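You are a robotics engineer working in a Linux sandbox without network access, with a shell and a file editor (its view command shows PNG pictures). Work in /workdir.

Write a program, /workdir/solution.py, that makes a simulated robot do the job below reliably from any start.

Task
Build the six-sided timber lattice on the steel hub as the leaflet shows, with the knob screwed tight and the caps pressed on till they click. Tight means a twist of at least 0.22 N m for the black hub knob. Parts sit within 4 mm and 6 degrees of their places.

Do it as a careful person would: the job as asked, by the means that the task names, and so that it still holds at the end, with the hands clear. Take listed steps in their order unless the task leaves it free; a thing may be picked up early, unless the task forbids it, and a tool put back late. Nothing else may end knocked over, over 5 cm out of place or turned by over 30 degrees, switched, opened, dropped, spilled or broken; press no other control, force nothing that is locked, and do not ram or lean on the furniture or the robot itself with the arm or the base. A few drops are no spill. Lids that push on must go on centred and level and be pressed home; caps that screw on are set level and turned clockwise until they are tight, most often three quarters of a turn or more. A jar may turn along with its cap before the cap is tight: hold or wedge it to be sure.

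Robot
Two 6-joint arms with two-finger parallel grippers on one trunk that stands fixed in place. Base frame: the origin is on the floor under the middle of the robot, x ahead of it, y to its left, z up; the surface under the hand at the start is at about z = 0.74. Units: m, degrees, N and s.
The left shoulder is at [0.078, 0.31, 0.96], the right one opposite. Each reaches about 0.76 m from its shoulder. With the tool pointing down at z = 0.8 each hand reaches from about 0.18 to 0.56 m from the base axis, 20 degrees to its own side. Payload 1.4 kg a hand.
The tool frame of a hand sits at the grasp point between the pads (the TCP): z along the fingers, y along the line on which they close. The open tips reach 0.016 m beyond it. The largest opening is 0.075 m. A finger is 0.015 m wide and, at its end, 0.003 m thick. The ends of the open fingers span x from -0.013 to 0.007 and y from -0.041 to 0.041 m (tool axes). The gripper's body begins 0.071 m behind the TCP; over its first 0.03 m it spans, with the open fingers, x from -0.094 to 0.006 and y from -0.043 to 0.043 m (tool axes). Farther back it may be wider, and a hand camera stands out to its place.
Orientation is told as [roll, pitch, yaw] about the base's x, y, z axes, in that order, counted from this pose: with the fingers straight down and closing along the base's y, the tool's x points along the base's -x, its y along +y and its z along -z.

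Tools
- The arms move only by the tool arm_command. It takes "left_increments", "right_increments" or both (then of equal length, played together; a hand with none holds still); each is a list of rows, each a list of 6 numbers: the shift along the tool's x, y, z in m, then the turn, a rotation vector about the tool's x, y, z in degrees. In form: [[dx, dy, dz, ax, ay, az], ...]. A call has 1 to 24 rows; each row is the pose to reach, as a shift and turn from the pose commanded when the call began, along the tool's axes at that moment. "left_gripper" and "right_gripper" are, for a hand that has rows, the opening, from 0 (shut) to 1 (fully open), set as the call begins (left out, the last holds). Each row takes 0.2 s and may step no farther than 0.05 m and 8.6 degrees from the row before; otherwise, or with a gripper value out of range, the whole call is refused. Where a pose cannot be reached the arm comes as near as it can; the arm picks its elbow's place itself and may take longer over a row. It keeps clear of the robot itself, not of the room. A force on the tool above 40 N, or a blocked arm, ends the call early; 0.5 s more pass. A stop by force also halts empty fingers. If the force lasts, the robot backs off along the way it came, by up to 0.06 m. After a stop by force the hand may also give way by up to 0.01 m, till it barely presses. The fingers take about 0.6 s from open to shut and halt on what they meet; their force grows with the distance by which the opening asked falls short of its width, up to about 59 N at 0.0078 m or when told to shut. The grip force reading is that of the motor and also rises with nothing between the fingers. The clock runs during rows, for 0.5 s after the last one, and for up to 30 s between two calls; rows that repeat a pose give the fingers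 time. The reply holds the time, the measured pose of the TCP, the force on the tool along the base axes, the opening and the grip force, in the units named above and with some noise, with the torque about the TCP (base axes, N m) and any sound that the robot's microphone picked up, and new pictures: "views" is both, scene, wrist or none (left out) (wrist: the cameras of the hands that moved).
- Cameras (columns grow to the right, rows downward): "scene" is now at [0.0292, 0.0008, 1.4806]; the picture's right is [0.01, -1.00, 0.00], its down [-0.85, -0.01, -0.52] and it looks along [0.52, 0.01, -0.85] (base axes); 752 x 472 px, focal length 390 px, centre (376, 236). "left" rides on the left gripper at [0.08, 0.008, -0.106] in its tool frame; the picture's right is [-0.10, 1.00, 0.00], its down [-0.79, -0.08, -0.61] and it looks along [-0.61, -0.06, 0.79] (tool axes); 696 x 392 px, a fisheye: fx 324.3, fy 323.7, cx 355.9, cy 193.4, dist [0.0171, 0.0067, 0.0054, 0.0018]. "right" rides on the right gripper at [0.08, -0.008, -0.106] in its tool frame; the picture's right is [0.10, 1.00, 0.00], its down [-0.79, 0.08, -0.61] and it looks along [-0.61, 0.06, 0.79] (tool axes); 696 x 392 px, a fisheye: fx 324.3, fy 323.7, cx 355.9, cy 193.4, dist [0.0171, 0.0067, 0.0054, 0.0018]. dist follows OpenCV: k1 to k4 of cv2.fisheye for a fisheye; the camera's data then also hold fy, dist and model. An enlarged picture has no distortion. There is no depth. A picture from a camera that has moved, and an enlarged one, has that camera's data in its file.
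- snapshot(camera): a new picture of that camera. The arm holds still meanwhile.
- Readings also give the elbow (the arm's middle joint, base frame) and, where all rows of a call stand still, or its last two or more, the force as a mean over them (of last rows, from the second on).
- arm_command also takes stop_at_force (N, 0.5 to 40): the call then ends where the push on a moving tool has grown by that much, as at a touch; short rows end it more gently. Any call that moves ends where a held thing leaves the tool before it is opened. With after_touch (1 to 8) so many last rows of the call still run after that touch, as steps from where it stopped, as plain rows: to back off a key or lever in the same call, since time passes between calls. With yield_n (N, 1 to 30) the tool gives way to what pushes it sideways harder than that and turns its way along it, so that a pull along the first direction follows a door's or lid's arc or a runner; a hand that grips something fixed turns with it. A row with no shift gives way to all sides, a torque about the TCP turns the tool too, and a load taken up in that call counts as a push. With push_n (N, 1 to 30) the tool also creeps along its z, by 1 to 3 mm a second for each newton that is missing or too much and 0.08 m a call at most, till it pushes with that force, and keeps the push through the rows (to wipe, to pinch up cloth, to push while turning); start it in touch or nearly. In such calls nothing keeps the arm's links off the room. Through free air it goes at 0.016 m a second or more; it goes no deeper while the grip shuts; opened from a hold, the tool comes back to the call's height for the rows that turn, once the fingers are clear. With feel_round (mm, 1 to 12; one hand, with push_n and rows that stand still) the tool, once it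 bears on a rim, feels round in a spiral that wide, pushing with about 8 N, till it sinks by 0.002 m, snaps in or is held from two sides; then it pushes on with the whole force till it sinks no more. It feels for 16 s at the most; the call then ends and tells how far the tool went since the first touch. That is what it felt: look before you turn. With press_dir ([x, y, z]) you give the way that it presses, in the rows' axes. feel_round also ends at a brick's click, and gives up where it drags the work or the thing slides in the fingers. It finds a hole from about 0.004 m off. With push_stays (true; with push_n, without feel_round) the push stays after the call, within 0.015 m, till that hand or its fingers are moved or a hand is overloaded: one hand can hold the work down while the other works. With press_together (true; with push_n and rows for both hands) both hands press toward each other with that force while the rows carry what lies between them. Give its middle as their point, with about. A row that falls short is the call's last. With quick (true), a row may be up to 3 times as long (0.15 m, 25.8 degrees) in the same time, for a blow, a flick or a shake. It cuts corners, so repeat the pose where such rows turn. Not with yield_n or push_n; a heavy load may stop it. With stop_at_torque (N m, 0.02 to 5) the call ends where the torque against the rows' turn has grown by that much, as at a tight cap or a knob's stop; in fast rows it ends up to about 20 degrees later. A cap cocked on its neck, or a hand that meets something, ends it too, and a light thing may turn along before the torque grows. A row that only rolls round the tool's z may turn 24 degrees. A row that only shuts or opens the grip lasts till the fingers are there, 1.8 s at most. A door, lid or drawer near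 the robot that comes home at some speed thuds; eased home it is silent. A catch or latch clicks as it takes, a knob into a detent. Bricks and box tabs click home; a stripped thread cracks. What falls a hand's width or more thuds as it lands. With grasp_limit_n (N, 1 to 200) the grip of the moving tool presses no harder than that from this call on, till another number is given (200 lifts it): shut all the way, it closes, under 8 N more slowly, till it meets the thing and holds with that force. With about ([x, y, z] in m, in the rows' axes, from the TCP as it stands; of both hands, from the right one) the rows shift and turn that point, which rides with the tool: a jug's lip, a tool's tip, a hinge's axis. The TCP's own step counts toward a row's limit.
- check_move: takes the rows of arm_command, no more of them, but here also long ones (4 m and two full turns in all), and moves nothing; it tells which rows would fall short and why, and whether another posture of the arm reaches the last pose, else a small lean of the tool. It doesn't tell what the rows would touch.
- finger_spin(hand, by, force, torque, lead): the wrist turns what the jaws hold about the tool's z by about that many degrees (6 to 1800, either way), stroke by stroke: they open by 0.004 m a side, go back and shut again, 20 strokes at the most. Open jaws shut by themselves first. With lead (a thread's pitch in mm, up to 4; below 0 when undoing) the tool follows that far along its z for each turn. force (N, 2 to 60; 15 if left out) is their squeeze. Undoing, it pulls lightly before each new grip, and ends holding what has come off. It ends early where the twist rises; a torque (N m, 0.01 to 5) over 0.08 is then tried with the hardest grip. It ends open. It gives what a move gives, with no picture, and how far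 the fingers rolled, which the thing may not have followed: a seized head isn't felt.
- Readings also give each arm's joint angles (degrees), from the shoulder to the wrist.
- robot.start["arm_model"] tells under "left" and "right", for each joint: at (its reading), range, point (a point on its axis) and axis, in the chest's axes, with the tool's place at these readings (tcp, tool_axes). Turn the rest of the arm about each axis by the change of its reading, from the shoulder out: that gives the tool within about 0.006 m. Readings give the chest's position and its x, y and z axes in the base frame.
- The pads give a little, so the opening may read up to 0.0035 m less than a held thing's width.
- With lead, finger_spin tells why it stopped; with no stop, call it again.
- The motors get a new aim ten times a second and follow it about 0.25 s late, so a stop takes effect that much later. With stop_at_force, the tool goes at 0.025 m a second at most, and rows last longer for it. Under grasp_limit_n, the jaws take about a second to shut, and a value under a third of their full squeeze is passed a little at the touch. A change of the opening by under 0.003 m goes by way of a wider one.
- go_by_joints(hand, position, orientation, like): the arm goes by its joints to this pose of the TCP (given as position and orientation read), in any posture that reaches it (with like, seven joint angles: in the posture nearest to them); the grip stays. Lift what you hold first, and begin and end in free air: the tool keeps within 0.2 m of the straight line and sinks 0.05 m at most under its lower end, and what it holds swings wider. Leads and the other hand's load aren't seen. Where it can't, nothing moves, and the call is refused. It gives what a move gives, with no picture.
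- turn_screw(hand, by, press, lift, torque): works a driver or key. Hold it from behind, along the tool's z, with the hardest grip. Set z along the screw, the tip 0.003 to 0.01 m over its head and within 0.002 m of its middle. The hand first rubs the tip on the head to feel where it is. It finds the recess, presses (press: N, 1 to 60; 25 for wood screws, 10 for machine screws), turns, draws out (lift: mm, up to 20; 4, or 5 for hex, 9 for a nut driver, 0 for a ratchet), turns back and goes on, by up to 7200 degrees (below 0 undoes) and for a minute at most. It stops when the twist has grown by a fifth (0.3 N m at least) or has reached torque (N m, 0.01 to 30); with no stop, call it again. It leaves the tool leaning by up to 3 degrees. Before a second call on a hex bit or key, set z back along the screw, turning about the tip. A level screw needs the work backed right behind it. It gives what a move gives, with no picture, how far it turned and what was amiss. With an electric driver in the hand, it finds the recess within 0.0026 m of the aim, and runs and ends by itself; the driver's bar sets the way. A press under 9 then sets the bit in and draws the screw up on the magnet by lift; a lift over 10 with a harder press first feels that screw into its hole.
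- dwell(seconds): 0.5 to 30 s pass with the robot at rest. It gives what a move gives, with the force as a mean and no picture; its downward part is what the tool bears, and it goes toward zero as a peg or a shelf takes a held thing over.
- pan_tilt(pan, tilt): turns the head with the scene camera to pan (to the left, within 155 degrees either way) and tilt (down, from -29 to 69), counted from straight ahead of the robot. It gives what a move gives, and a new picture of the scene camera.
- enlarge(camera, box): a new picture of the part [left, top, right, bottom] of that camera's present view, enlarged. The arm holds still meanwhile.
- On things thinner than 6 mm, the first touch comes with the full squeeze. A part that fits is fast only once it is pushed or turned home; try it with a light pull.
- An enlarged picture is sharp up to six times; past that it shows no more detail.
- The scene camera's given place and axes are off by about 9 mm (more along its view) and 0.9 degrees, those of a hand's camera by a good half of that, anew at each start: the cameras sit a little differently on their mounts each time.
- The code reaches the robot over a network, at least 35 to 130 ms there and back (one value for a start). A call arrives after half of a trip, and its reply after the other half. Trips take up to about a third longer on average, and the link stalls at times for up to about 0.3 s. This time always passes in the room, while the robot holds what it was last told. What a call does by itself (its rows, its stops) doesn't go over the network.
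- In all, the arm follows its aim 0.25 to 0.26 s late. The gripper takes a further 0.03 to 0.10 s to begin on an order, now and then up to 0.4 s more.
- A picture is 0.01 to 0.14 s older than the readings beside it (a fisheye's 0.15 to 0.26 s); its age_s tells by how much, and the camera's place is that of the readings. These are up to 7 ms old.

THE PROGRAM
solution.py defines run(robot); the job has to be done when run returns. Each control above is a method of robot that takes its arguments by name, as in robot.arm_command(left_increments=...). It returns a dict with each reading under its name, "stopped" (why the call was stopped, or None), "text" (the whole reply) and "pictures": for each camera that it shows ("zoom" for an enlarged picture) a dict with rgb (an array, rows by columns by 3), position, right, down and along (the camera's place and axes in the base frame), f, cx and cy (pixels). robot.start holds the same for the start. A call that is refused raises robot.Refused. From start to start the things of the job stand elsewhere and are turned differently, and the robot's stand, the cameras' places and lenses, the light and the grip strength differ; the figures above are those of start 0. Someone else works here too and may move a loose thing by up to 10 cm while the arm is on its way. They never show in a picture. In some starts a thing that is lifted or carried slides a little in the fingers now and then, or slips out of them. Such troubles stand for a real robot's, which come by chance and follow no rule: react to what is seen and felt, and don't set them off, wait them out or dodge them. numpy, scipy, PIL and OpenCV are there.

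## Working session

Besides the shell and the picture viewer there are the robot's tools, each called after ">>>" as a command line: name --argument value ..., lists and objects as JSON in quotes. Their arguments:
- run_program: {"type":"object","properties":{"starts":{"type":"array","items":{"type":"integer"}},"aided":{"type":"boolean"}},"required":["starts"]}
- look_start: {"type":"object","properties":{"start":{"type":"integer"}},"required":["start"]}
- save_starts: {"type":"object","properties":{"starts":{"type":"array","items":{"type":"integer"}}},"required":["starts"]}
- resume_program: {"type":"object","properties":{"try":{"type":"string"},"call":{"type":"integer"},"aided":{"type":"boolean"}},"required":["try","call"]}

Start 0 reads:
time: 0.0
left_position: [0.2759, 0.4425, 1.0114]
left_orientation: [0.5, -0.3, 0.2]
left_wrist_force: [0.5, -0.5, 0.5]
left_torque: [-0.04, 0.0, 0.03]
left_opening: 0.0752
left_finger_force: 0.0
left_joint angles: [-28.6, 5.1, 0.0, 92.0, 82.3, 90.3, -28.5]
left_elbow: [0.0976, 0.3202, 1.2219]
right_position: [0.3052, -0.1332, 0.9581]
right_orientation: [0.3, 0.0, 0.2]
right_wrist_force: [-0.4, 0.2, 0.2]
right_torque: [0.02, 0.0, -0.01]
right_opening: 0.0751
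right_finger_force: 0.1
right_joint angles: [29.9, 13.6, 0.0, 94.3, 72.0, 89.7, 29.7]
right_elbow: [0.1309, -0.2576, 1.2174]
chest position: [0.0, -0.0001, 0.9599]
chest axes: [[1.0, -0.0004, 0.0], [0.0004, 1.0, 0.0], [0.0, 0.0, 1.0]]
head pan, tilt: [0.6, 58.4]
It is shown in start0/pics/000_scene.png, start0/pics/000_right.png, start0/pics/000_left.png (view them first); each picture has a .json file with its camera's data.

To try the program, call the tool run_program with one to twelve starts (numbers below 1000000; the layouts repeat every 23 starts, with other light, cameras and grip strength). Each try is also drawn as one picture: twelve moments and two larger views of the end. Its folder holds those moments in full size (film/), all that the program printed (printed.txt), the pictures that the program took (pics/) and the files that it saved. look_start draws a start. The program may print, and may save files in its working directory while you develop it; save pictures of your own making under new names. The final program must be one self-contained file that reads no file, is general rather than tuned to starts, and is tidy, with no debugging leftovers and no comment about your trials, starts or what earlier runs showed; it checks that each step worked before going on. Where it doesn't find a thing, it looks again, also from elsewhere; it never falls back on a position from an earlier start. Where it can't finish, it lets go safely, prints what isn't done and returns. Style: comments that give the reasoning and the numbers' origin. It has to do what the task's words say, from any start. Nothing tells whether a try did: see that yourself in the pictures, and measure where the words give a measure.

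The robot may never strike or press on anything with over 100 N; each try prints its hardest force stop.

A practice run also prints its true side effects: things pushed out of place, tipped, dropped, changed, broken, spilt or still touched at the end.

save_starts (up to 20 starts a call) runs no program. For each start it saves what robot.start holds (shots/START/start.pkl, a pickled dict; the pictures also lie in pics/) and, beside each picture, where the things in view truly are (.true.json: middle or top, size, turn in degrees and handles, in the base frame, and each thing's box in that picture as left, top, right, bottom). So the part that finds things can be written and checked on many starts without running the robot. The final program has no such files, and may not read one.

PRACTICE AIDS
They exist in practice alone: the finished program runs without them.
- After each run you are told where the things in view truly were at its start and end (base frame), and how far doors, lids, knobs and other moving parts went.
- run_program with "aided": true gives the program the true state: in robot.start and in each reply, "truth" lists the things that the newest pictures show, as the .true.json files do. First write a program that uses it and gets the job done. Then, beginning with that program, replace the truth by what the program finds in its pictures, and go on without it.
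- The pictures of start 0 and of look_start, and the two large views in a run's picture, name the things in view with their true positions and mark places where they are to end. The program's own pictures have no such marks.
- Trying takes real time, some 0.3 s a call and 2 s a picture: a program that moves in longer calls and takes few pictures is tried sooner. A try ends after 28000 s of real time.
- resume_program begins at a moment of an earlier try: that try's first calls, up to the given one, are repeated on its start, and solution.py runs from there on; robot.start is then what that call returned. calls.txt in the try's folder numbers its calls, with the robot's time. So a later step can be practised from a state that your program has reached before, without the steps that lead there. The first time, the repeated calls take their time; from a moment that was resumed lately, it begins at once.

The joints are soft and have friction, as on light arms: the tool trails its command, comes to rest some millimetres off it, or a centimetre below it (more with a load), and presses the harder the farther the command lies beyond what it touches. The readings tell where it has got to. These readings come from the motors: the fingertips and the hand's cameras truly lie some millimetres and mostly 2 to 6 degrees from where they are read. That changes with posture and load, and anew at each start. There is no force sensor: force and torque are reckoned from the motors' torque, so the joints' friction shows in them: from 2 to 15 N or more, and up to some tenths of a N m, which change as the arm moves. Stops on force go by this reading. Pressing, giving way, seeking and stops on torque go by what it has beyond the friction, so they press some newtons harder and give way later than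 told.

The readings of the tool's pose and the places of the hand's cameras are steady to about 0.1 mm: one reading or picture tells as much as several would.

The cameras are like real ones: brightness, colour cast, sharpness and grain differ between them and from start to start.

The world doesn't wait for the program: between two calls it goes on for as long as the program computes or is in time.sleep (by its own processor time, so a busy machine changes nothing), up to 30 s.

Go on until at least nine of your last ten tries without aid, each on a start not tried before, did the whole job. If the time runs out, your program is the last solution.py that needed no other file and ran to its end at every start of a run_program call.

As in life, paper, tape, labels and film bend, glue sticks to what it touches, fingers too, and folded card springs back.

```bash
cd /workdir; ls -laR . | head -50; cat start0/pics/*.json; nproc; free -g; python3 -c "import cv2, scipy, numpy; print(cv2.__version__, scipy.__version__, numpy.__version__)"
```

```text
.:
total 16
drwxr-xr-x  4 agent agent 4096 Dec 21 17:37 .
drwxr-xr-x 22 root  root  4096 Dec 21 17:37 ..
drwxr-xr-x  2 agent agent 4096 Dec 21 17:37 pics
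drwxr-xr-x  3 agent agent 4096 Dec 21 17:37 start0

./pics:
total 8
drwxr-xr-x 2 agent agent 4096 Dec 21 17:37 .
drwxr-xr-x 4 agent agent 4096 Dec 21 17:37 ..

./start0:
total 12
drwxr-xr-x 3 agent agent 4096 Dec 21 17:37 .
drwxr-xr-x 4 agent agent 4096 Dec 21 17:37 ..
drwxr-xr-x 2 agent agent 4096 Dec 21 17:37 pics

./start0/pics:
total 1180
drwxr-xr-x 2 agent agent   4096 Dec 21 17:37 .
drwxr-xr-x 3 agent agent   4096 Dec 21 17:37 ..
-rw-r--r-- 1 agent agent    273 Jan  1  1970 000_left.json
-rw-r--r-- 1 agent agent 347943 Jan  1  1970 000_left.png
-rw-r--r-- 1 agent agent    274 Jan  1  1970 000_right.json
-rw-r--r-- 1 agent agent 338713 Jan  1  1970 000_right.png
-rw-r--r-- 1 agent agent    198 Jan  1  1970 000_scene.json
-rw-r--r-- 1 agent agent 498554 Jan  1  1970 000_scene.png
{"position": [0.1949, 0.4492, 1.1178], "right": [0.0938, 0.9956, 0.0105], "down": [0.7844, -0.0805, 0.6151], "along": [0.6131, -0.0494, -0.7884], "f": 324.3, "cx": 355.9, "cy": 193.4, "fy": 323.7, "dist": [0.0171, 0.0067, 0.0054, 0.0018], "model": "fisheye", "age_s": 0.25}{"position": [0.2255, -0.1422, 1.0642], "right": [-0.1022, 0.9948, 0.0068], "down": [0.7872, 0.0767, 0.6119], "along": [0.6081, 0.0679, -0.7909], "f": 324.3, "cx": 355.9, "cy": 193.4, "fy": 323.7, "dist": [0.0171, 0.0067, 0.0054, 0.0018], "model": "fisheye", "age_s": 0.184}{"position": [0.0292, 0.0008, 1.4806], "right": [0.0101, -0.9999, 0.0], "down": [-0.8517, -0.0086, -0.5239], "along": [0.5239, 0.0053, -0.8518], "f": 390.3, "cx": 376.0, "cy": 236.0, "age_s": 0.053}2
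               total        used        free      shared  buff/cache   available
Mem:               3           0           3           0           0           3
Swap:              0           0           0
4.12.0 1.16.1 2.3.5
```

View /workdir/start0/pics/000_scene.png

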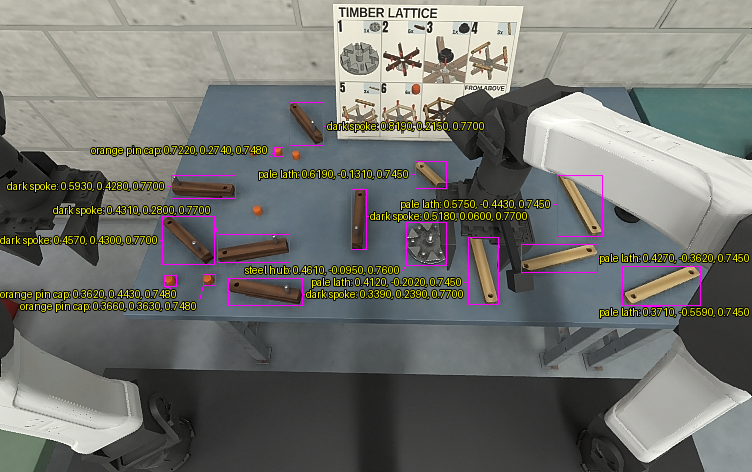

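View /workdir/start0/pics/000_right.png

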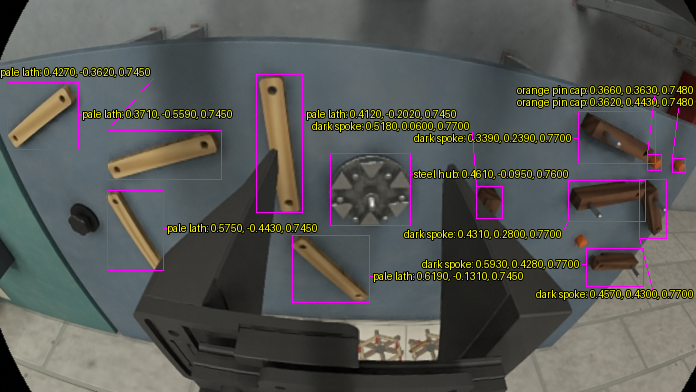

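View /workdir/start0/pics/000_left.png

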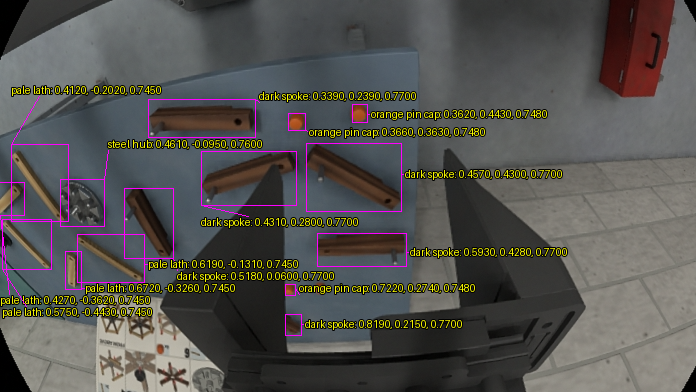

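>>> save_starts --starts '[0,1,2,3,4,5,6,7,8,9,10,11]'

```text
shots/0: start.pkl, pics/000_scene.true.json, pics/000_right.true.json, pics/000_left.true.json
shots/1: start.pkl, pics/000_scene.true.json, pics/000_right.true.json, pics/000_left.true.json
shots/2: start.pkl, pics/000_scene.true.json, pics/000_right.true.json, pics/000_left.true.json
shots/3: start.pkl, pics/000_scene.true.json, pics/000_right.true.json, pics/000_left.true.json
shots/4: start.pkl, pics/000_scene.true.json, pics/000_right.true.json, pics/000_left.true.json
shots/5: start.pkl, pics/000_scene.true.json, pics/000_right.true.json, pics/000_left.true.json
shots/6: start.pkl, pics/000_scene.true.json, pics/000_right.true.json, pics/000_left.true.json
shots/7: start.pkl, pics/000_scene.true.json, pics/000_right.true.json, pics/000_left.true.json
shots/8: start.pkl, pics/000_scene.true.json, pics/000_right.true.json, pics/000_left.true.json
shots/9: start.pkl, pics/000_scene.true.json, pics/000_right.true.json, pics/000_left.true.json
shots/10: start.pkl, pics/000_scene.true.json, pics/000_right.true.json, pics/000_left.true.json
shots/11: start.pkl, pics/000_scene.true.json, pics/000_right.true.json, pics/000_left.true.json
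```

>>> look_start --start 1

```text
time: 0.0
left_position: [0.2761, 0.5744, 0.9591]
left_orientation: [0.9, 0.2, 0.0]
left_wrist_force: [-0.2, -0.6, 0.4]
left_torque: [0.04, 0.01, 0.0]
left_opening: 0.0752
left_finger_force: 0.1
left_joint angles: [-46.2, 23.2, 0.0, 81.4, 75.0, 90.7, -46.2]
left_elbow: [0.1466, 0.391, 1.2035]
right_position: [0.3198, -0.0975, 0.9579]
right_orientation: [0.0, -0.3, 0.2]
right_wrist_force: [0.5, 0.0, -0.5]
right_torque: [0.01, -0.02, 0.01]
right_opening: 0.0751
right_finger_force: 0.0
right_joint angles: [33.8, 20.5, 0.0, 85.3, 74.0, 90.2, 33.6]
right_elbow: [0.1546, -0.2354, 1.2058]
chest position: [-0.0002, 0.0001, 0.96]
chest axes: [[1.0, -0.0004, 0.0], [0.0004, 1.0, 0.0], [0.0, 0.0, 1.0]]
head pan, tilt: [12.6, 62.3]
pictures: runs/002_start1/pics/000_scene.png, runs/002_start1/pics/000_right.png, runs/002_start1/pics/000_left.png
```

```bash
cd /workdir; ls shots/0 shots/0/pics; cat shots/0/pics/000_scene.true.json; echo; cat shots/0/pics/000_right.true.json; python3 -c "
import pickle
s=pickle.load(open('shots/0/start.pkl','rb'))
for k,v in s.items():
    if k=='pictures':
        for c,p in v.items(): print(c,{a:(b if a!='rgb' else b.shape) for a,b in p.items()})
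    else: print(k,':',v)
"
```

```text
shots/0:
pics
start.pkl

shots/0/pics:
000_left.json
000_left.png
000_left.true.json
000_right.json
000_right.png
000_right.true.json
000_scene.json
000_scene.png
000_scene.true.json
{"time_s": 0.0, "things": [{"name": "steel hub", "centre": [0.461, -0.095, 0.76], "size": [0.1, 0.1, 0.041], "yaw": -84.0, "tilt": 0, "foot_top_z": [0.74, 0.781], "box": [406, 222, 446, 265]}, {"name": "dark spoke", "centre": [0.339, 0.239, 0.77], "size": [0.142, 0.022, 0.06], "yaw": -99.0, "tilt": 0, "foot_top_z": [0.74, 0.799], "box": [228, 278, 302, 305]}, {"name": "dark spoke", "centre": [0.431, 0.28, 0.77], "size": [0.142, 0.022, 0.06], "yaw": -78.0, "tilt": 0, "foot_top_z": [0.74, 0.799], "box": [217, 234, 289, 262]}, {"name": "dark spoke", "centre": [0.593, 0.428, 0.77], "size": [0.142, 0.022, 0.06], "yaw": 87.0, "tilt": 0, "foot_top_z": [0.74, 0.799], "box": [171, 175, 235, 198]}, {"name": "dark spoke", "centre": [0.518, 0.06, 0.77], "size": [0.142, 0.022, 0.06], "yaw": 179.0, "tilt": 0, "foot_top_z": [0.74, 0.799], "box": [351, 189, 366, 249]}, {"name": "dark spoke", "centre": [0.819, 0.215, 0.77], "size": [0.142, 0.022, 0.06], "yaw": -145.0, "tilt": 0, "foot_top_z": [0.74, 0.799], "box": [289, 102, 323, 145]}, {"name": "dark spoke", "centre": [0.457, 0.43, 0.77], "size": [0.142, 0.022, 0.06], "yaw": -129.0, "tilt": 0, "foot_top_z": [0.74, 0.799], "box": [162, 216, 214, 264]}, {"name": "pale lath", "centre": [0.427, -0.362, 0.745], "size": [0.173, 0.024, 0.011], "yaw": -74.0, "tilt": 0, "foot_top_z": [0.74, 0.751], "box": [521, 244, 597, 272]}, {"name": "pale lath", "centre": [0.672, -0.326, 0.745], "size": [0.173, 0.024, 0.011], "yaw": -44.0, "tilt": 0, "foot_top_z": [0.74, 0.751]}, {"name": "pale lath", "centre": [0.371, -0.559, 0.745], "size":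 [0.173, 0.024, 0.011], "yaw": 112.0, "tilt": 0, "foot_top_z": [0.74, 0.751], "box": [622, 266, 700, 305]}, {"name": "pale lath", "centre": [0.575, -0.443, 0.745], "size": [0.173, 0.024, 0.011], "yaw": -168.0, "tilt": 0, "foot_top_z": [0.74, 0.751], "box": [557, 175, 602, 236]}, {"name": "pale lath", "centre": [0.412, -0.202, 0.745], "size": [0.173, 0.024, 0.011], "yaw": -174.0, "tilt": 0, "foot_top_z": [0.74, 0.751], "box": [468, 237, 498, 304]}, {"name": "pale lath", "centre": [0.619, -0.131, 0.745], "size": [0.173, 0.024, 0.011], "yaw": 39.0, "tilt": 0, "foot_top_z": [0.74, 0.751], "box": [415, 161, 446, 188]}, {"name": "orange pin cap", "centre": [0.362, 0.443, 0.748], "size": [0.019, 0.019, 0.016], "yaw": -111.0, "tilt": 0, "foot_top_z": [0.74, 0.756], "box": [164, 275, 176, 286]}, {"name": "orange pin cap", "centre": [0.366, 0.363, 0.748], "size": [0.019, 0.019, 0.016], "yaw": -169.0, "tilt": 0, "foot_top_z": [0.74, 0.756], "box": [203, 274, 215, 285]}, {"name": "orange pin cap", "centre": [0.722, 0.274, 0.748], "size": [0.019, 0.019, 0.016], "yaw": -153.0, "tilt": 0, "foot_top_z": [0.74, 0.756], "box": [274, 147, 283, 156]}]}
{"time_s": 0.0, "things": [{"name": "steel hub", "centre": [0.461, -0.095, 0.76], "size": [0.1, 0.1, 0.041], "yaw": -84.0, "tilt": 0, "foot_top_z": [0.74, 0.781], "box": [330, 153, 410, 225]}, {"name": "dark spoke", "centre": [0.339, 0.239, 0.77], "size": [0.142, 0.022, 0.06], "yaw": -99.0, "tilt": 0, "foot_top_z": [0.74, 0.799], "box": [578, 111, 655, 163]}, {"name": "dark spoke", "centre": [0.431, 0.28, 0.77], "size": [0.142, 0.022, 0.06], "yaw": -78.0, "tilt": 0, "foot_top_z": [0.74, 0.799], "box": [568, 180, 645, 221]}, {"name": "dark spoke", "centre": [0.593, 0.428, 0.77], "size": [0.142, 0.022, 0.06], "yaw": 87.0, "tilt": 0, "foot_top_z":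 [0.74, 0.799], "box": [586, 248, 643, 286]}, {"name": "dark spoke", "centre": [0.518, 0.06, 0.77], "size": [0.142, 0.022, 0.06], "yaw": 179.0, "tilt": 0, "foot_top_z": [0.74, 0.799], "box": [476, 186, 502, 218]}, {"name": "dark spoke", "centre": [0.819, 0.215, 0.77], "size": [0.142, 0.022, 0.06], "yaw": -145.0, "tilt": 0, "foot_top_z": [0.74, 0.799]}, {"name": "dark spoke", "centre": [0.457, 0.43, 0.77], "size": [0.142, 0.022, 0.06], "yaw": -129.0, "tilt": 0, "foot_top_z": [0.74, 0.799], "box": [639, 179, 666, 238]}, {"name": "pale lath", "centre": [0.427, -0.362, 0.745], "size": [0.173, 0.024, 0.011], "yaw": -74.0, "tilt": 0, "foot_top_z": [0.74, 0.751], "box": [107, 130, 221, 179]}, {"name": "pale lath", "centre": [0.672, -0.326, 0.745], "size": [0.173, 0.024, 0.011], "yaw": -44.0, "tilt": 0, "foot_top_z": [0.74, 0.751]}, {"name": "pale lath", "centre": [0.371, -0.559, 0.745], "size": [0.173, 0.024, 0.011], "yaw": 112.0, "tilt": 0, "foot_top_z": [0.74, 0.751], "box": [7, 82, 78, 149]}, {"name": "pale lath", "centre": [0.575, -0.443, 0.745], "size": [0.173, 0.024, 0.011], "yaw": -168.0, "tilt": 0, "foot_top_z": [0.74, 0.751], "box": [107, 190, 163, 270]}, {"name": "pale lath", "centre": [0.412, -0.202, 0.745], "size": [0.173, 0.024, 0.011], "yaw": -174.0, "tilt": 0, "foot_top_z": [0.74, 0.751], "box": [256, 74, 302, 212]}, {"name": "pale lath", "centre": [0.619, -0.131, 0.745], "size": [0.173, 0.024, 0.011], "yaw": 39.0, "tilt": 0, "foot_top_z": [0.74, 0.751], "box": [292, 235, 369, 302]}, {"name": "orange pin cap", "centre": [0.362, 0.443, 0.748], "size": [0.019, 0.019, 0.016], "yaw": -111.0, "tilt": 0, "foot_top_z": [0.74, 0.756], "box": [672, 158, 685, 172]}, {"name": "orange pin cap", "centre": [0.366, 0.363, 0.748], "size": [0.019, 0.019, 0.016], "yaw": -169.0, "tilt":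 0, "foot_top_z": [0.74, 0.756], "box": [647, 154, 661, 170]}, {"name": "orange pin cap", "centre": [0.722, 0.274, 0.748], "size": [0.019, 0.019, 0.016], "yaw": -153.0, "tilt": 0, "foot_top_z": [0.74, 0.756]}]}stopped : None
text : time: 0.0
left_position: [0.2759, 0.4425, 1.0114]
left_orientation: [0.5, -0.3, 0.2]
left_wrist_force: [0.5, -0.5, 0.5]
left_torque: [-0.04, 0.0, 0.03]
left_opening: 0.0752
left_finger_force: 0.0
left_joint angles: [-28.6, 5.1, 0.0, 92.0, 82.3, 90.3, -28.5]
left_elbow: [0.0976, 0.3202, 1.2219]
right_position: [0.3052, -0.1332, 0.9581]
right_orientation: [0.3, 0.0, 0.2]
right_wrist_force: [-0.4, 0.2, 0.2]
right_torque: [0.02, 0.0, -0.01]
right_opening: 0.0751
right_finger_force: 0.1
right_joint angles: [29.9, 13.6, 0.0, 94.3, 72.0, 89.7, 29.7]
right_elbow: [0.1309, -0.2576, 1.2174]
chest position: [0.0, -0.0001, 0.9599]
chest axes: [[1.0, -0.0004, 0.0], [0.0004, 1.0, 0.0], [0.0, 0.0, 1.0]]
head pan, tilt: [0.6, 58.4]
time : 0.0
left_position : [0.2759, 0.4425, 1.0114]
left_orientation : [0.5, -0.3, 0.2]
left_wrist_force : [0.5, -0.5, 0.5]
left_torque : [-0.04, 0.0, 0.03]
left_opening : 0.0752
left_finger_force : 0.0
left_joint angles : [-28.6, 5.1, 0.0, 92.0, 82.3, 90.3, -28.5]
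left_elbow : [0.0976, 0.3202, 1.2219]
right_position : [0.3052, -0.1332, 0.9581]
right_orientation : [0.3, 0.0, 0.2]
right_wrist_force : [-0.4, 0.2, 0.2]
right_torque : [0.02, 0.0, -0.01]
right_opening : 0.0751
right_finger_force : 0.1
right_joint angles : [29.9, 13.6, 0.0, 94.3, 72.0, 89.7, 29.7]
right_elbow : [0.1309, -0.2576, 1.2174]
chest position : [0.0, -0.0001, 0.9599]
chest axes : [[1.0, -0.0004, 0.0], [0.0004, 1.0, 0.0], [0.0, 0.0, 1.0]]
head pan, tilt : [0.6, 58.4]
scene {'position': array([2.9200e-02, 8.0000e-04, 1.4806e+00]), 'right': array([ 0.0101, -0.9999,  0.    ]), 'down': array([-0.8517, -0.0086, -0.5239]), 'along': array([ 0.5239,  0.0053, -0.8518]), 'f': 390.3, 'cx': 376.0, 'cy': 236.0, 'age_s': 0.053, 'rgb': (472, 752, 3)}
right {'position': array([ 0.2255, -0.1422,  1.0642]), 'right': array([-0.1022,  0.9948,  0.0068]), 'down': array([0.7872, 0.0767, 0.6119]), 'along': array([ 0.6081,  0.0679, -0.7909]), 'f': 324.3, 'cx': 355.9, 'cy': 193.4, 'fy': 323.7, 'dist': array([0.0171, 0.0067, 0.0054, 0.0018]), 'model': 'fisheye', 'age_s': 0.184, 'rgb': (392, 696, 3)}
left {'position': array([0.1949, 0.4492, 1.1178]), 'right': array([0.0938, 0.9956, 0.0105]), 'down': array([ 0.7844, -0.0805,  0.6151]), 'along': array([ 0.6131, -0.0494, -0.7884]), 'f': 324.3, 'cx': 355.9, 'cy': 193.4, 'fy': 323.7, 'dist': array([0.0171, 0.0067, 0.0054, 0.0018]), 'model': 'fisheye', 'age_s': 0.25, 'rgb': (392, 696, 3)}
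arm_model : {'left': {'at': [-28.63, 5.13, 0.0, 92.03, 82.33, 90.3, -28.45], 'range': [[-148.0, 173.0], [-88.0, 118.0], [0.0, 0.0], [2.0, 175.0], [-88.0, 88.0], [2.0, 178.0], [-118.0, 118.0]], 'point': [[0.06, 0.3, -0.0409], [0.0776, 0.3096, 0.0], [0.0776, 0.3096, 0.0], [0.0983, 0.3209, 0.2629], [0.3182, 0.4409, 0.2919], [0.3535, 0.4602, 0.2183], [0.319, 0.4416, 0.1826]], 'axis': [[0.0, 0.0, -1.0], [-0.4792, 0.8777, 0.0], [0.0, 0.0, 0.0], [-0.4792, 0.8777, 0.0], [-0.4792, 0.8777, 0.0], [0.8777, 0.4792, 0.0089], [-0.0053, -0.0089, 0.9999]], 'slides': [False, False, False, False, False, False, False], 'tcp': [0.2757, 0.4426, 0.0514], 'tool_axes': [[-1.0, -0.0031, -0.0053], [-0.0032, 1.0, 0.0089], [0.0053, 0.0089, -0.9999]]}, 'right': {'at': [29.92, 13.58, 0.0, 94.33, 71.96, 89.74, 29.69], 'range': [[-148.0, 173.0], [-88.0, 118.0], [0.0, 0.0], [2.0, 175.0], [-88.0, 88.0], [2.0, 178.0], [-118.0, 118.0]], 'point': [[0.06, -0.3, -0.0409], [0.0773, -0.29, 0.0], [0.0773, -0.29, 0.0], [0.131, -0.2591, 0.2566], [0.3491, -0.1336, 0.2384], [0.3835, -0.1138, 0.1645], [0.3492, -0.1333, 0.1291]], 'axis': [[0.0, 0.0, 1.0], [-0.4988, 0.8667, 0.0], [0.0, 0.0, 0.0], [-0.4988, 0.8667, 0.0], [-0.4988, 0.8667, 0.0], [-0.8667, -0.4988, -0.0024], [-0.0002, 0.0052, -1.0]], 'slides': [False, False, False, False, False, False, False], 'tcp': [0.3052, -0.1328, -0.0019], 'tool_axes': [[-1.0, -0.004, 0.0001], [-0.004, 1.0, 0.0052], [-0.0002, 0.0052, -1.0]]}}
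```

View /workdir/runs/002_start1/pics/000_scene.png

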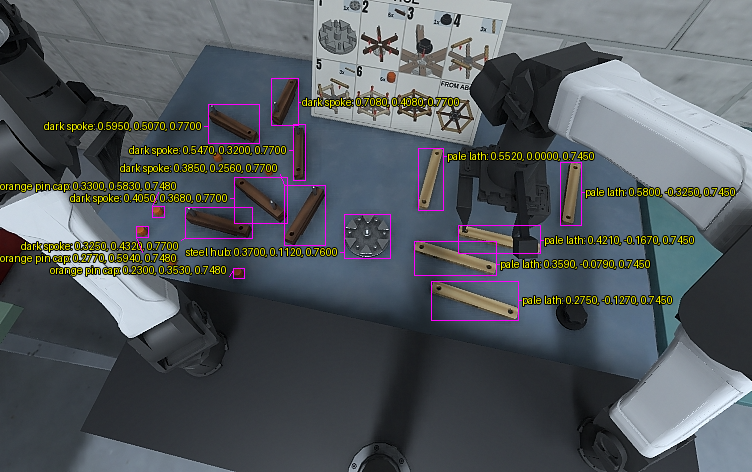

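```bash
cd /workdir; cat > solution.py <<'EOF'
import numpy as np
def run(robot):
    rows=[[0.01*i,-0.03*i,-0.006*i,0,0,0] for i in range(1,11)]
    r=robot.arm_command(right_increments=rows,views='both')
    print(r['text']); print(r.get('truth'))
    r=robot.pan_tilt(pan=0,tilt=40)
    print(r['text'])
    r=robot.enlarge(camera='scene',box=[320,110,520,280])
    print(r['text'])
    p=r['pictures']['zoom']; print({a:(b if a!='rgb' else b.shape) for a,b in p.items()})
    for b in ([330,130,430,205],[410,130,510,205],[330,190,430,265],[410,190,510,265]):
        r=robot.enlarge(camera='scene',box=b)
    r=robot.pan_tilt(pan=0,tilt=58)
    r=robot.enlarge(camera='scene',box=[380,205,480,275])
    r=robot.enlarge(camera='scene',box=[200,225,320,315])
    r=robot.enlarge(camera='scene',box=[460,225,620,315])
    r=robot.enlarge(camera='scene',box=[590,180,660,240])
    r=robot.enlarge(camera='left',box=[140,90,320,220])
    print(r['text'])
    p=r['pictures']['zoom']; print({a:(b if a!='rgb' else b.shape) for a,b in p.items()})
    print(dir(robot))
EOF
```

```text
(no output)
```

>>> run_program --starts '[0]' --aided true

```text
start 0: the program ran to its end; ended at 7 s after 13 calls; force stops 0; side effects: none; picture: runs/003_start0/film.png
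truly, at the start (base frame, m): steel hub middle [0.461, -0.095, 0.76], turned -84.0 degrees; dark spoke middle [0.339, 0.239, 0.77], turned -99.0 degrees; dark spoke middle [0.431, 0.28, 0.77], turned -78.0 degrees; dark spoke middle [0.593, 0.428, 0.77], turned 87.0 degrees; dark spoke middle [0.518, 0.06, 0.77], turned 179.0 degrees; dark spoke middle [0.819, 0.215, 0.77], turned -145.0 degrees; dark spoke middle [0.457, 0.43, 0.77], turned -129.0 degrees; pale lath middle [0.427, -0.362, 0.745], turned -74.0 degrees; pale lath middle [0.672, -0.326, 0.745], turned -44.0 degrees; pale lath middle [0.371, -0.559, 0.745], turned 112.0 degrees; pale lath middle [0.575, -0.443, 0.745], turned -168.0 degrees; pale lath middle [0.412, -0.202, 0.745], turned -174.0 degrees; pale lath middle [0.619, -0.131, 0.745], turned 39.0 degrees; orange pin cap middle [0.362, 0.443, 0.748], turned -111.0 degrees; orange pin cap middle [0.366, 0.363, 0.748], turned -169.0 degrees; orange pin cap middle [0.722, 0.274, 0.748], turned -153.0 degrees
truly, at the end (base frame, m): steel hub middle [0.461, -0.095, 0.76], turned -84.0 degrees; dark spoke middle [0.339, 0.239, 0.77], turned -99.0 degrees; dark spoke middle [0.431, 0.28, 0.77], turned -78.0 degrees; dark spoke middle [0.593, 0.428, 0.77], turned 87.0 degrees; dark spoke middle [0.518, 0.06, 0.77], turned 179.0 degrees; dark spoke middle [0.819, 0.215, 0.77], turned -145.0 degrees; dark spoke middle [0.457, 0.43, 0.77], turned -129.0 degrees; pale lath middle [0.427, -0.362, 0.745], turned -74.0 degrees; pale lath middle [0.672, -0.326, 0.745], turned -44.0 degrees; pale lath middle [0.371, -0.559, 0.745], turned 112.0 degrees; pale lath middle [0.575, -0.443, 0.745], turned -168.0 degrees; pale lath middle [0.412, -0.202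, 0.745], turned -174.0 degrees; pale lath middle [0.619, -0.131, 0.745], turned 39.0 degrees; orange pin cap middle [0.362, 0.443, 0.748], turned -111.0 degrees; orange pin cap middle [0.366, 0.363, 0.748], turned -169.0 degrees; orange pin cap middle [0.722, 0.274, 0.748], turned -153.0 degrees
': [0.412, -0.202, 0.745], 'size': [0.173, 0.024, 0.011], 'yaw': -174.0, 'tilt': 0, 'foot_top_z': [0.74, 0.751]}, {'name': 'pale lath', 'centre': [0.619, -0.131, 0.745], 'size': [0.173, 0.024, 0.011], 'yaw': 39.0, 'tilt': 0, 'foot_top_z': [0.74, 0.751]}, {'name': 'orange pin cap', 'centre': [0.362, 0.443, 0.748], 'size': [0.019, 0.019, 0.016], 'yaw': -111.0, 'tilt': 0, 'foot_top_z': [0.74, 0.756]}, {'name': 'orange pin cap', 'centre': [0.366, 0.363, 0.748], 'size': [0.019, 0.019, 0.016], 'yaw': -169.0, 'tilt': 0, 'foot_top_z': [0.74, 0.756]}, {'name': 'orange pin cap', 'centre': [0.722, 0.274, 0.748], 'size': [0.019, 0.019, 0.016], 'yaw': -153.0, 'tilt': 0, 'foot_top_z': [0.74, 0.756]}]
time: 4.0
left_position: [0.2758, 0.4425, 1.0114]
left_orientation: [0.5, -0.3, 0.1]
left_wrist_force: [1.1, -0.6, 0.7]
left_torque: [0.02, 0.04, -0.02]
left_opening: 0.0752
left_finger_force: 0.1
left_joint angles: [-28.6, 5.1, 0.0, 92.0, 82.3, 90.3, -28.4]
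left_elbow: [0.0976, 0.3202, 1.2219]
right_position: [0.2051, -0.4332, 1.0149]
right_orientation: [-0.3, 0.2, 0.1]
right_wrist_force: [-0.6, 0.8, -1.4]
right_torque: [-0.03, -0.02, -0.02]
right_opening: 0.0751
right_finger_force: 0.2
right_joint angles: [-34.9, -8.5, 0.0, 104.5, 83.9, 90.4, -35.0]
right_elbow: [0.0434, -0.2906, 1.22]
chest position: [0.0, -0.0001, 0.9599]
chest axes: [[1.0, 0.0, 0.0], [0.0, 1.0, 0.0], [0.0, 0.0, 1.0]]
head pan, tilt: [0.1, 40.1]
2.78 times; it has an f, cx and cy of its own
{'position': array([4.880e-02, 1.000e-04, 1.508e+00]), 'right': array([ 0.0011, -1.    ,  0.    ]), 'down': array([-6.435e-01, -7.000e-04, -7.654e-01]), 'along': array([ 0.7654,  0.0009, -0.6435]), 'f': 1083.8, 'cx': 253.8, 'cy': 349.8, 'age_s': 0.041, 'rgb': (472, 752, 3)}
3.09 times; it has an f, cx and cy of its own
{'position': array([0.1948, 0.4493, 1.1178]), 'right': array([0.094 , 0.9955, 0.0107]), 'down': array([ 0.7843, -0.0807,  0.6151]), 'along': array([ 0.6132, -0.0494, -0.7884]), 'f': 1001.2, 'cx': 807.2, 'cy': 493.4, 'age_s': 0.249, 'rgb': (696, 696, 3)}
['Refused', '__class__', '__delattr__', '__dict__', '__dir__', '__doc__', '__eq__', '__firstlineno__', '__format__', '__ge__', '__getattr__', '__getattribute__', '__getstate__', '__gt__', '__hash__', '__init__', '__init_subclass__', '__le__', '__lt__', '__module__', '__ne__', '__new__', '__reduce__', '__reduce_ex__', '__repr__', '__setattr__', '__sizeof__', '__static_attributes__', '__str__', '__subclasshook__', '__weakref__', '_answer', '_n', 'start']
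```

```bash
cd /workdir; ls -R runs/003_start0; cat runs/003_start0/calls.txt; head -c 3000 runs/003_start0/printed.txt
```

```text
runs/003_start0:
calls.txt
film
film.png
pics
printed.txt
solution.py

runs/003_start0/film:
00_0s.png
01_0s.png
02_3s.png
03_3s.png
04_3s.png
05_4s.png
06_4s.png
07_6s.png
08_6s.png
09_6s.png
10_7s.png
11_7s.png

runs/003_start0/pics:
000_left.json
000_left.png
000_right.json
000_right.png
000_scene.json
000_scene.png
001_right.json
001_right.png
001_scene.json
001_scene.png
002_scene.json
002_scene.png
003_zoom.json
003_zoom.png
004_zoom.json
004_zoom.png
005_zoom.json
005_zoom.png
006_zoom.json
006_zoom.png
007_zoom.json
007_zoom.png
008_scene.json
008_scene.png
009_zoom.json
009_zoom.png
010_zoom.json
010_zoom.png
011_zoom.json
011_zoom.png
012_zoom.json
012_zoom.png
013_zoom.json
013_zoom.png
1 2.7 s arm_command
2 4.0 s pan_tilt
3 4.2 s enlarge
4 4.5 s enlarge
5 4.7 s enlarge
6 4.9 s enlarge
7 5.0 s enlarge
8 6.5 s pan_tilt
9 6.6 s enlarge
10 6.8 s enlarge
11 6.9 s enlarge
12 7.1 s enlarge
13 7.2 s enlarge
time: 2.7
left_position: [0.2758, 0.4425, 1.0114]
left_orientation: [0.5, -0.3, 0.1]
left_wrist_force: [-0.2, 0.3, 0.6]
left_torque: [-0.01, 0.02, -0.05]
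left_opening: 0.0752
left_finger_force: 0.0
left_joint angles: [-28.6, 5.1, 0.0, 92.0, 82.3, 90.3, -28.4]
left_elbow: [0.0976, 0.3202, 1.2219]
right_position: [0.2049, -0.4328, 1.0143]
right_orientation: [-0.4, 0.3, 0.1]
right_wrist_force: [-1.2, 2.1, -1.8]
right_torque: [-0.06, -0.01, -0.04]
right_opening: 0.0751
right_finger_force: 0.0
right_joint angles: [-34.8, -8.5, 0.0, 104.7, 83.9, 90.5, -34.9]
right_elbow: [0.0434, -0.2906, 1.22]
right joints allow a turn about the tool's z of: [170.0, -80.0]
chest position: [0.0, -0.0001, 0.9599]
chest axes: [[1.0, 0.0, 0.0], [0.0, 1.0, 0.0], [0.0, 0.0, 1.0]]
head pan, tilt: [0.6, 58.4]
[{'name': 'steel hub', 'centre': [0.461, -0.095, 0.76], 'size': [0.1, 0.1, 0.041], 'yaw': -84.0, 'tilt': 0, 'foot_top_z': [0.74, 0.781]}, {'name': 'dark spoke', 'centre': [0.339, 0.239, 0.77], 'size': [0.142, 0.022, 0.06], 'yaw': -99.0, 'tilt': 0, 'foot_top_z': [0.74, 0.799]}, {'name': 'dark spoke', 'centre': [0.431, 0.28, 0.77], 'size': [0.142, 0.022, 0.06], 'yaw': -78.0, 'tilt': 0, 'foot_top_z': [0.74, 0.799]}, {'name': 'dark spoke', 'centre': [0.593, 0.428, 0.77], 'size': [0.142, 0.022, 0.06], 'yaw': 87.0, 'tilt': 0, 'foot_top_z': [0.74, 0.799]}, {'name': 'dark spoke', 'centre': [0.518, 0.06, 0.77], 'size': [0.142, 0.022, 0.06], 'yaw': 179.0, 'tilt': 0, 'foot_top_z': [0.74, 0.799]}, {'name': 'dark spoke', 'centre': [0.819, 0.215, 0.77], 'size': [0.142, 0.022, 0.06], 'yaw': -145.0, 'tilt': 0, 'foot_top_z': [0.74, 0.799]}, {'name': 'dark spoke', 'centre': [0.457, 0.43, 0.77], 'size': [0.142, 0.022, 0.06], 'yaw': -129.0, 'tilt': 0, 'foot_top_z': [0.74, 0.799]}, {'name': 'pale lath', 'centre': [0.427, -0.362, 0.745], 'size': [0.173, 0.024, 0.011], 'yaw': -74.0, 'tilt': 0, 'foot_top_z': [0.74, 0.751]}, {'name': 'pale lath', 'centre': [0.672, -0.326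, 0.745], 'size': [0.173, 0.024, 0.011], 'yaw': -44.0, 'tilt': 0, 'foot_top_z': [0.74, 0.751]}, {'name': 'pale lath', 'centre': [0.371, -0.559, 0.745], 'size': [0.173, 0.024, 0.011], 'yaw': 112.0, 'tilt': 0, 'foot_top_z': [0.74, 0.751]}, {'name': 'pale lath', 'centre': [0.575, -0.443, 0.745], 'size': [0.173, 0.024, 0.011], 'yaw': -168.0, 'tilt': 0, 'foot_top_z': [0.74, 0.751]}, {'name': 'pale lath', 'centre': [0.412, -0.202, 0.745], 'size': [0.173, 0.024, 0.011], 'yaw': -174.0, 'tilt': 0, 'foot_top_z': [0.74, 0.751]}, {'name': 'pale lath', 'centre': [0.619, -0.131, 0.745], 'size': [0.173, 0.024, 0.011], 'yaw': 39.0, 'tilt': 0, 'foot_top_z': [0.74, 0.751]}, {'name': 'orange pin cap', 'centre': [0.362, 0.443, 0.748], 'size': [0.019, 0.019, 0.016], 'yaw': -111.0, 'tilt': 0, 'foot_top_z': [0.74, 0.756]}, {'name': 'orange pin cap', 'centre': [0.366, 0.363, 0.748], 'size': [0.019, 0.019, 0.016], 'yaw': -169.0, 'tilt': 0, 'foot_top_z': [0.74, 0.756]}, {'name': 'orange pin cap', 'centre': [0.722, 0.274, 0.748], 'size': [0.019, 0.019, 0.0
```

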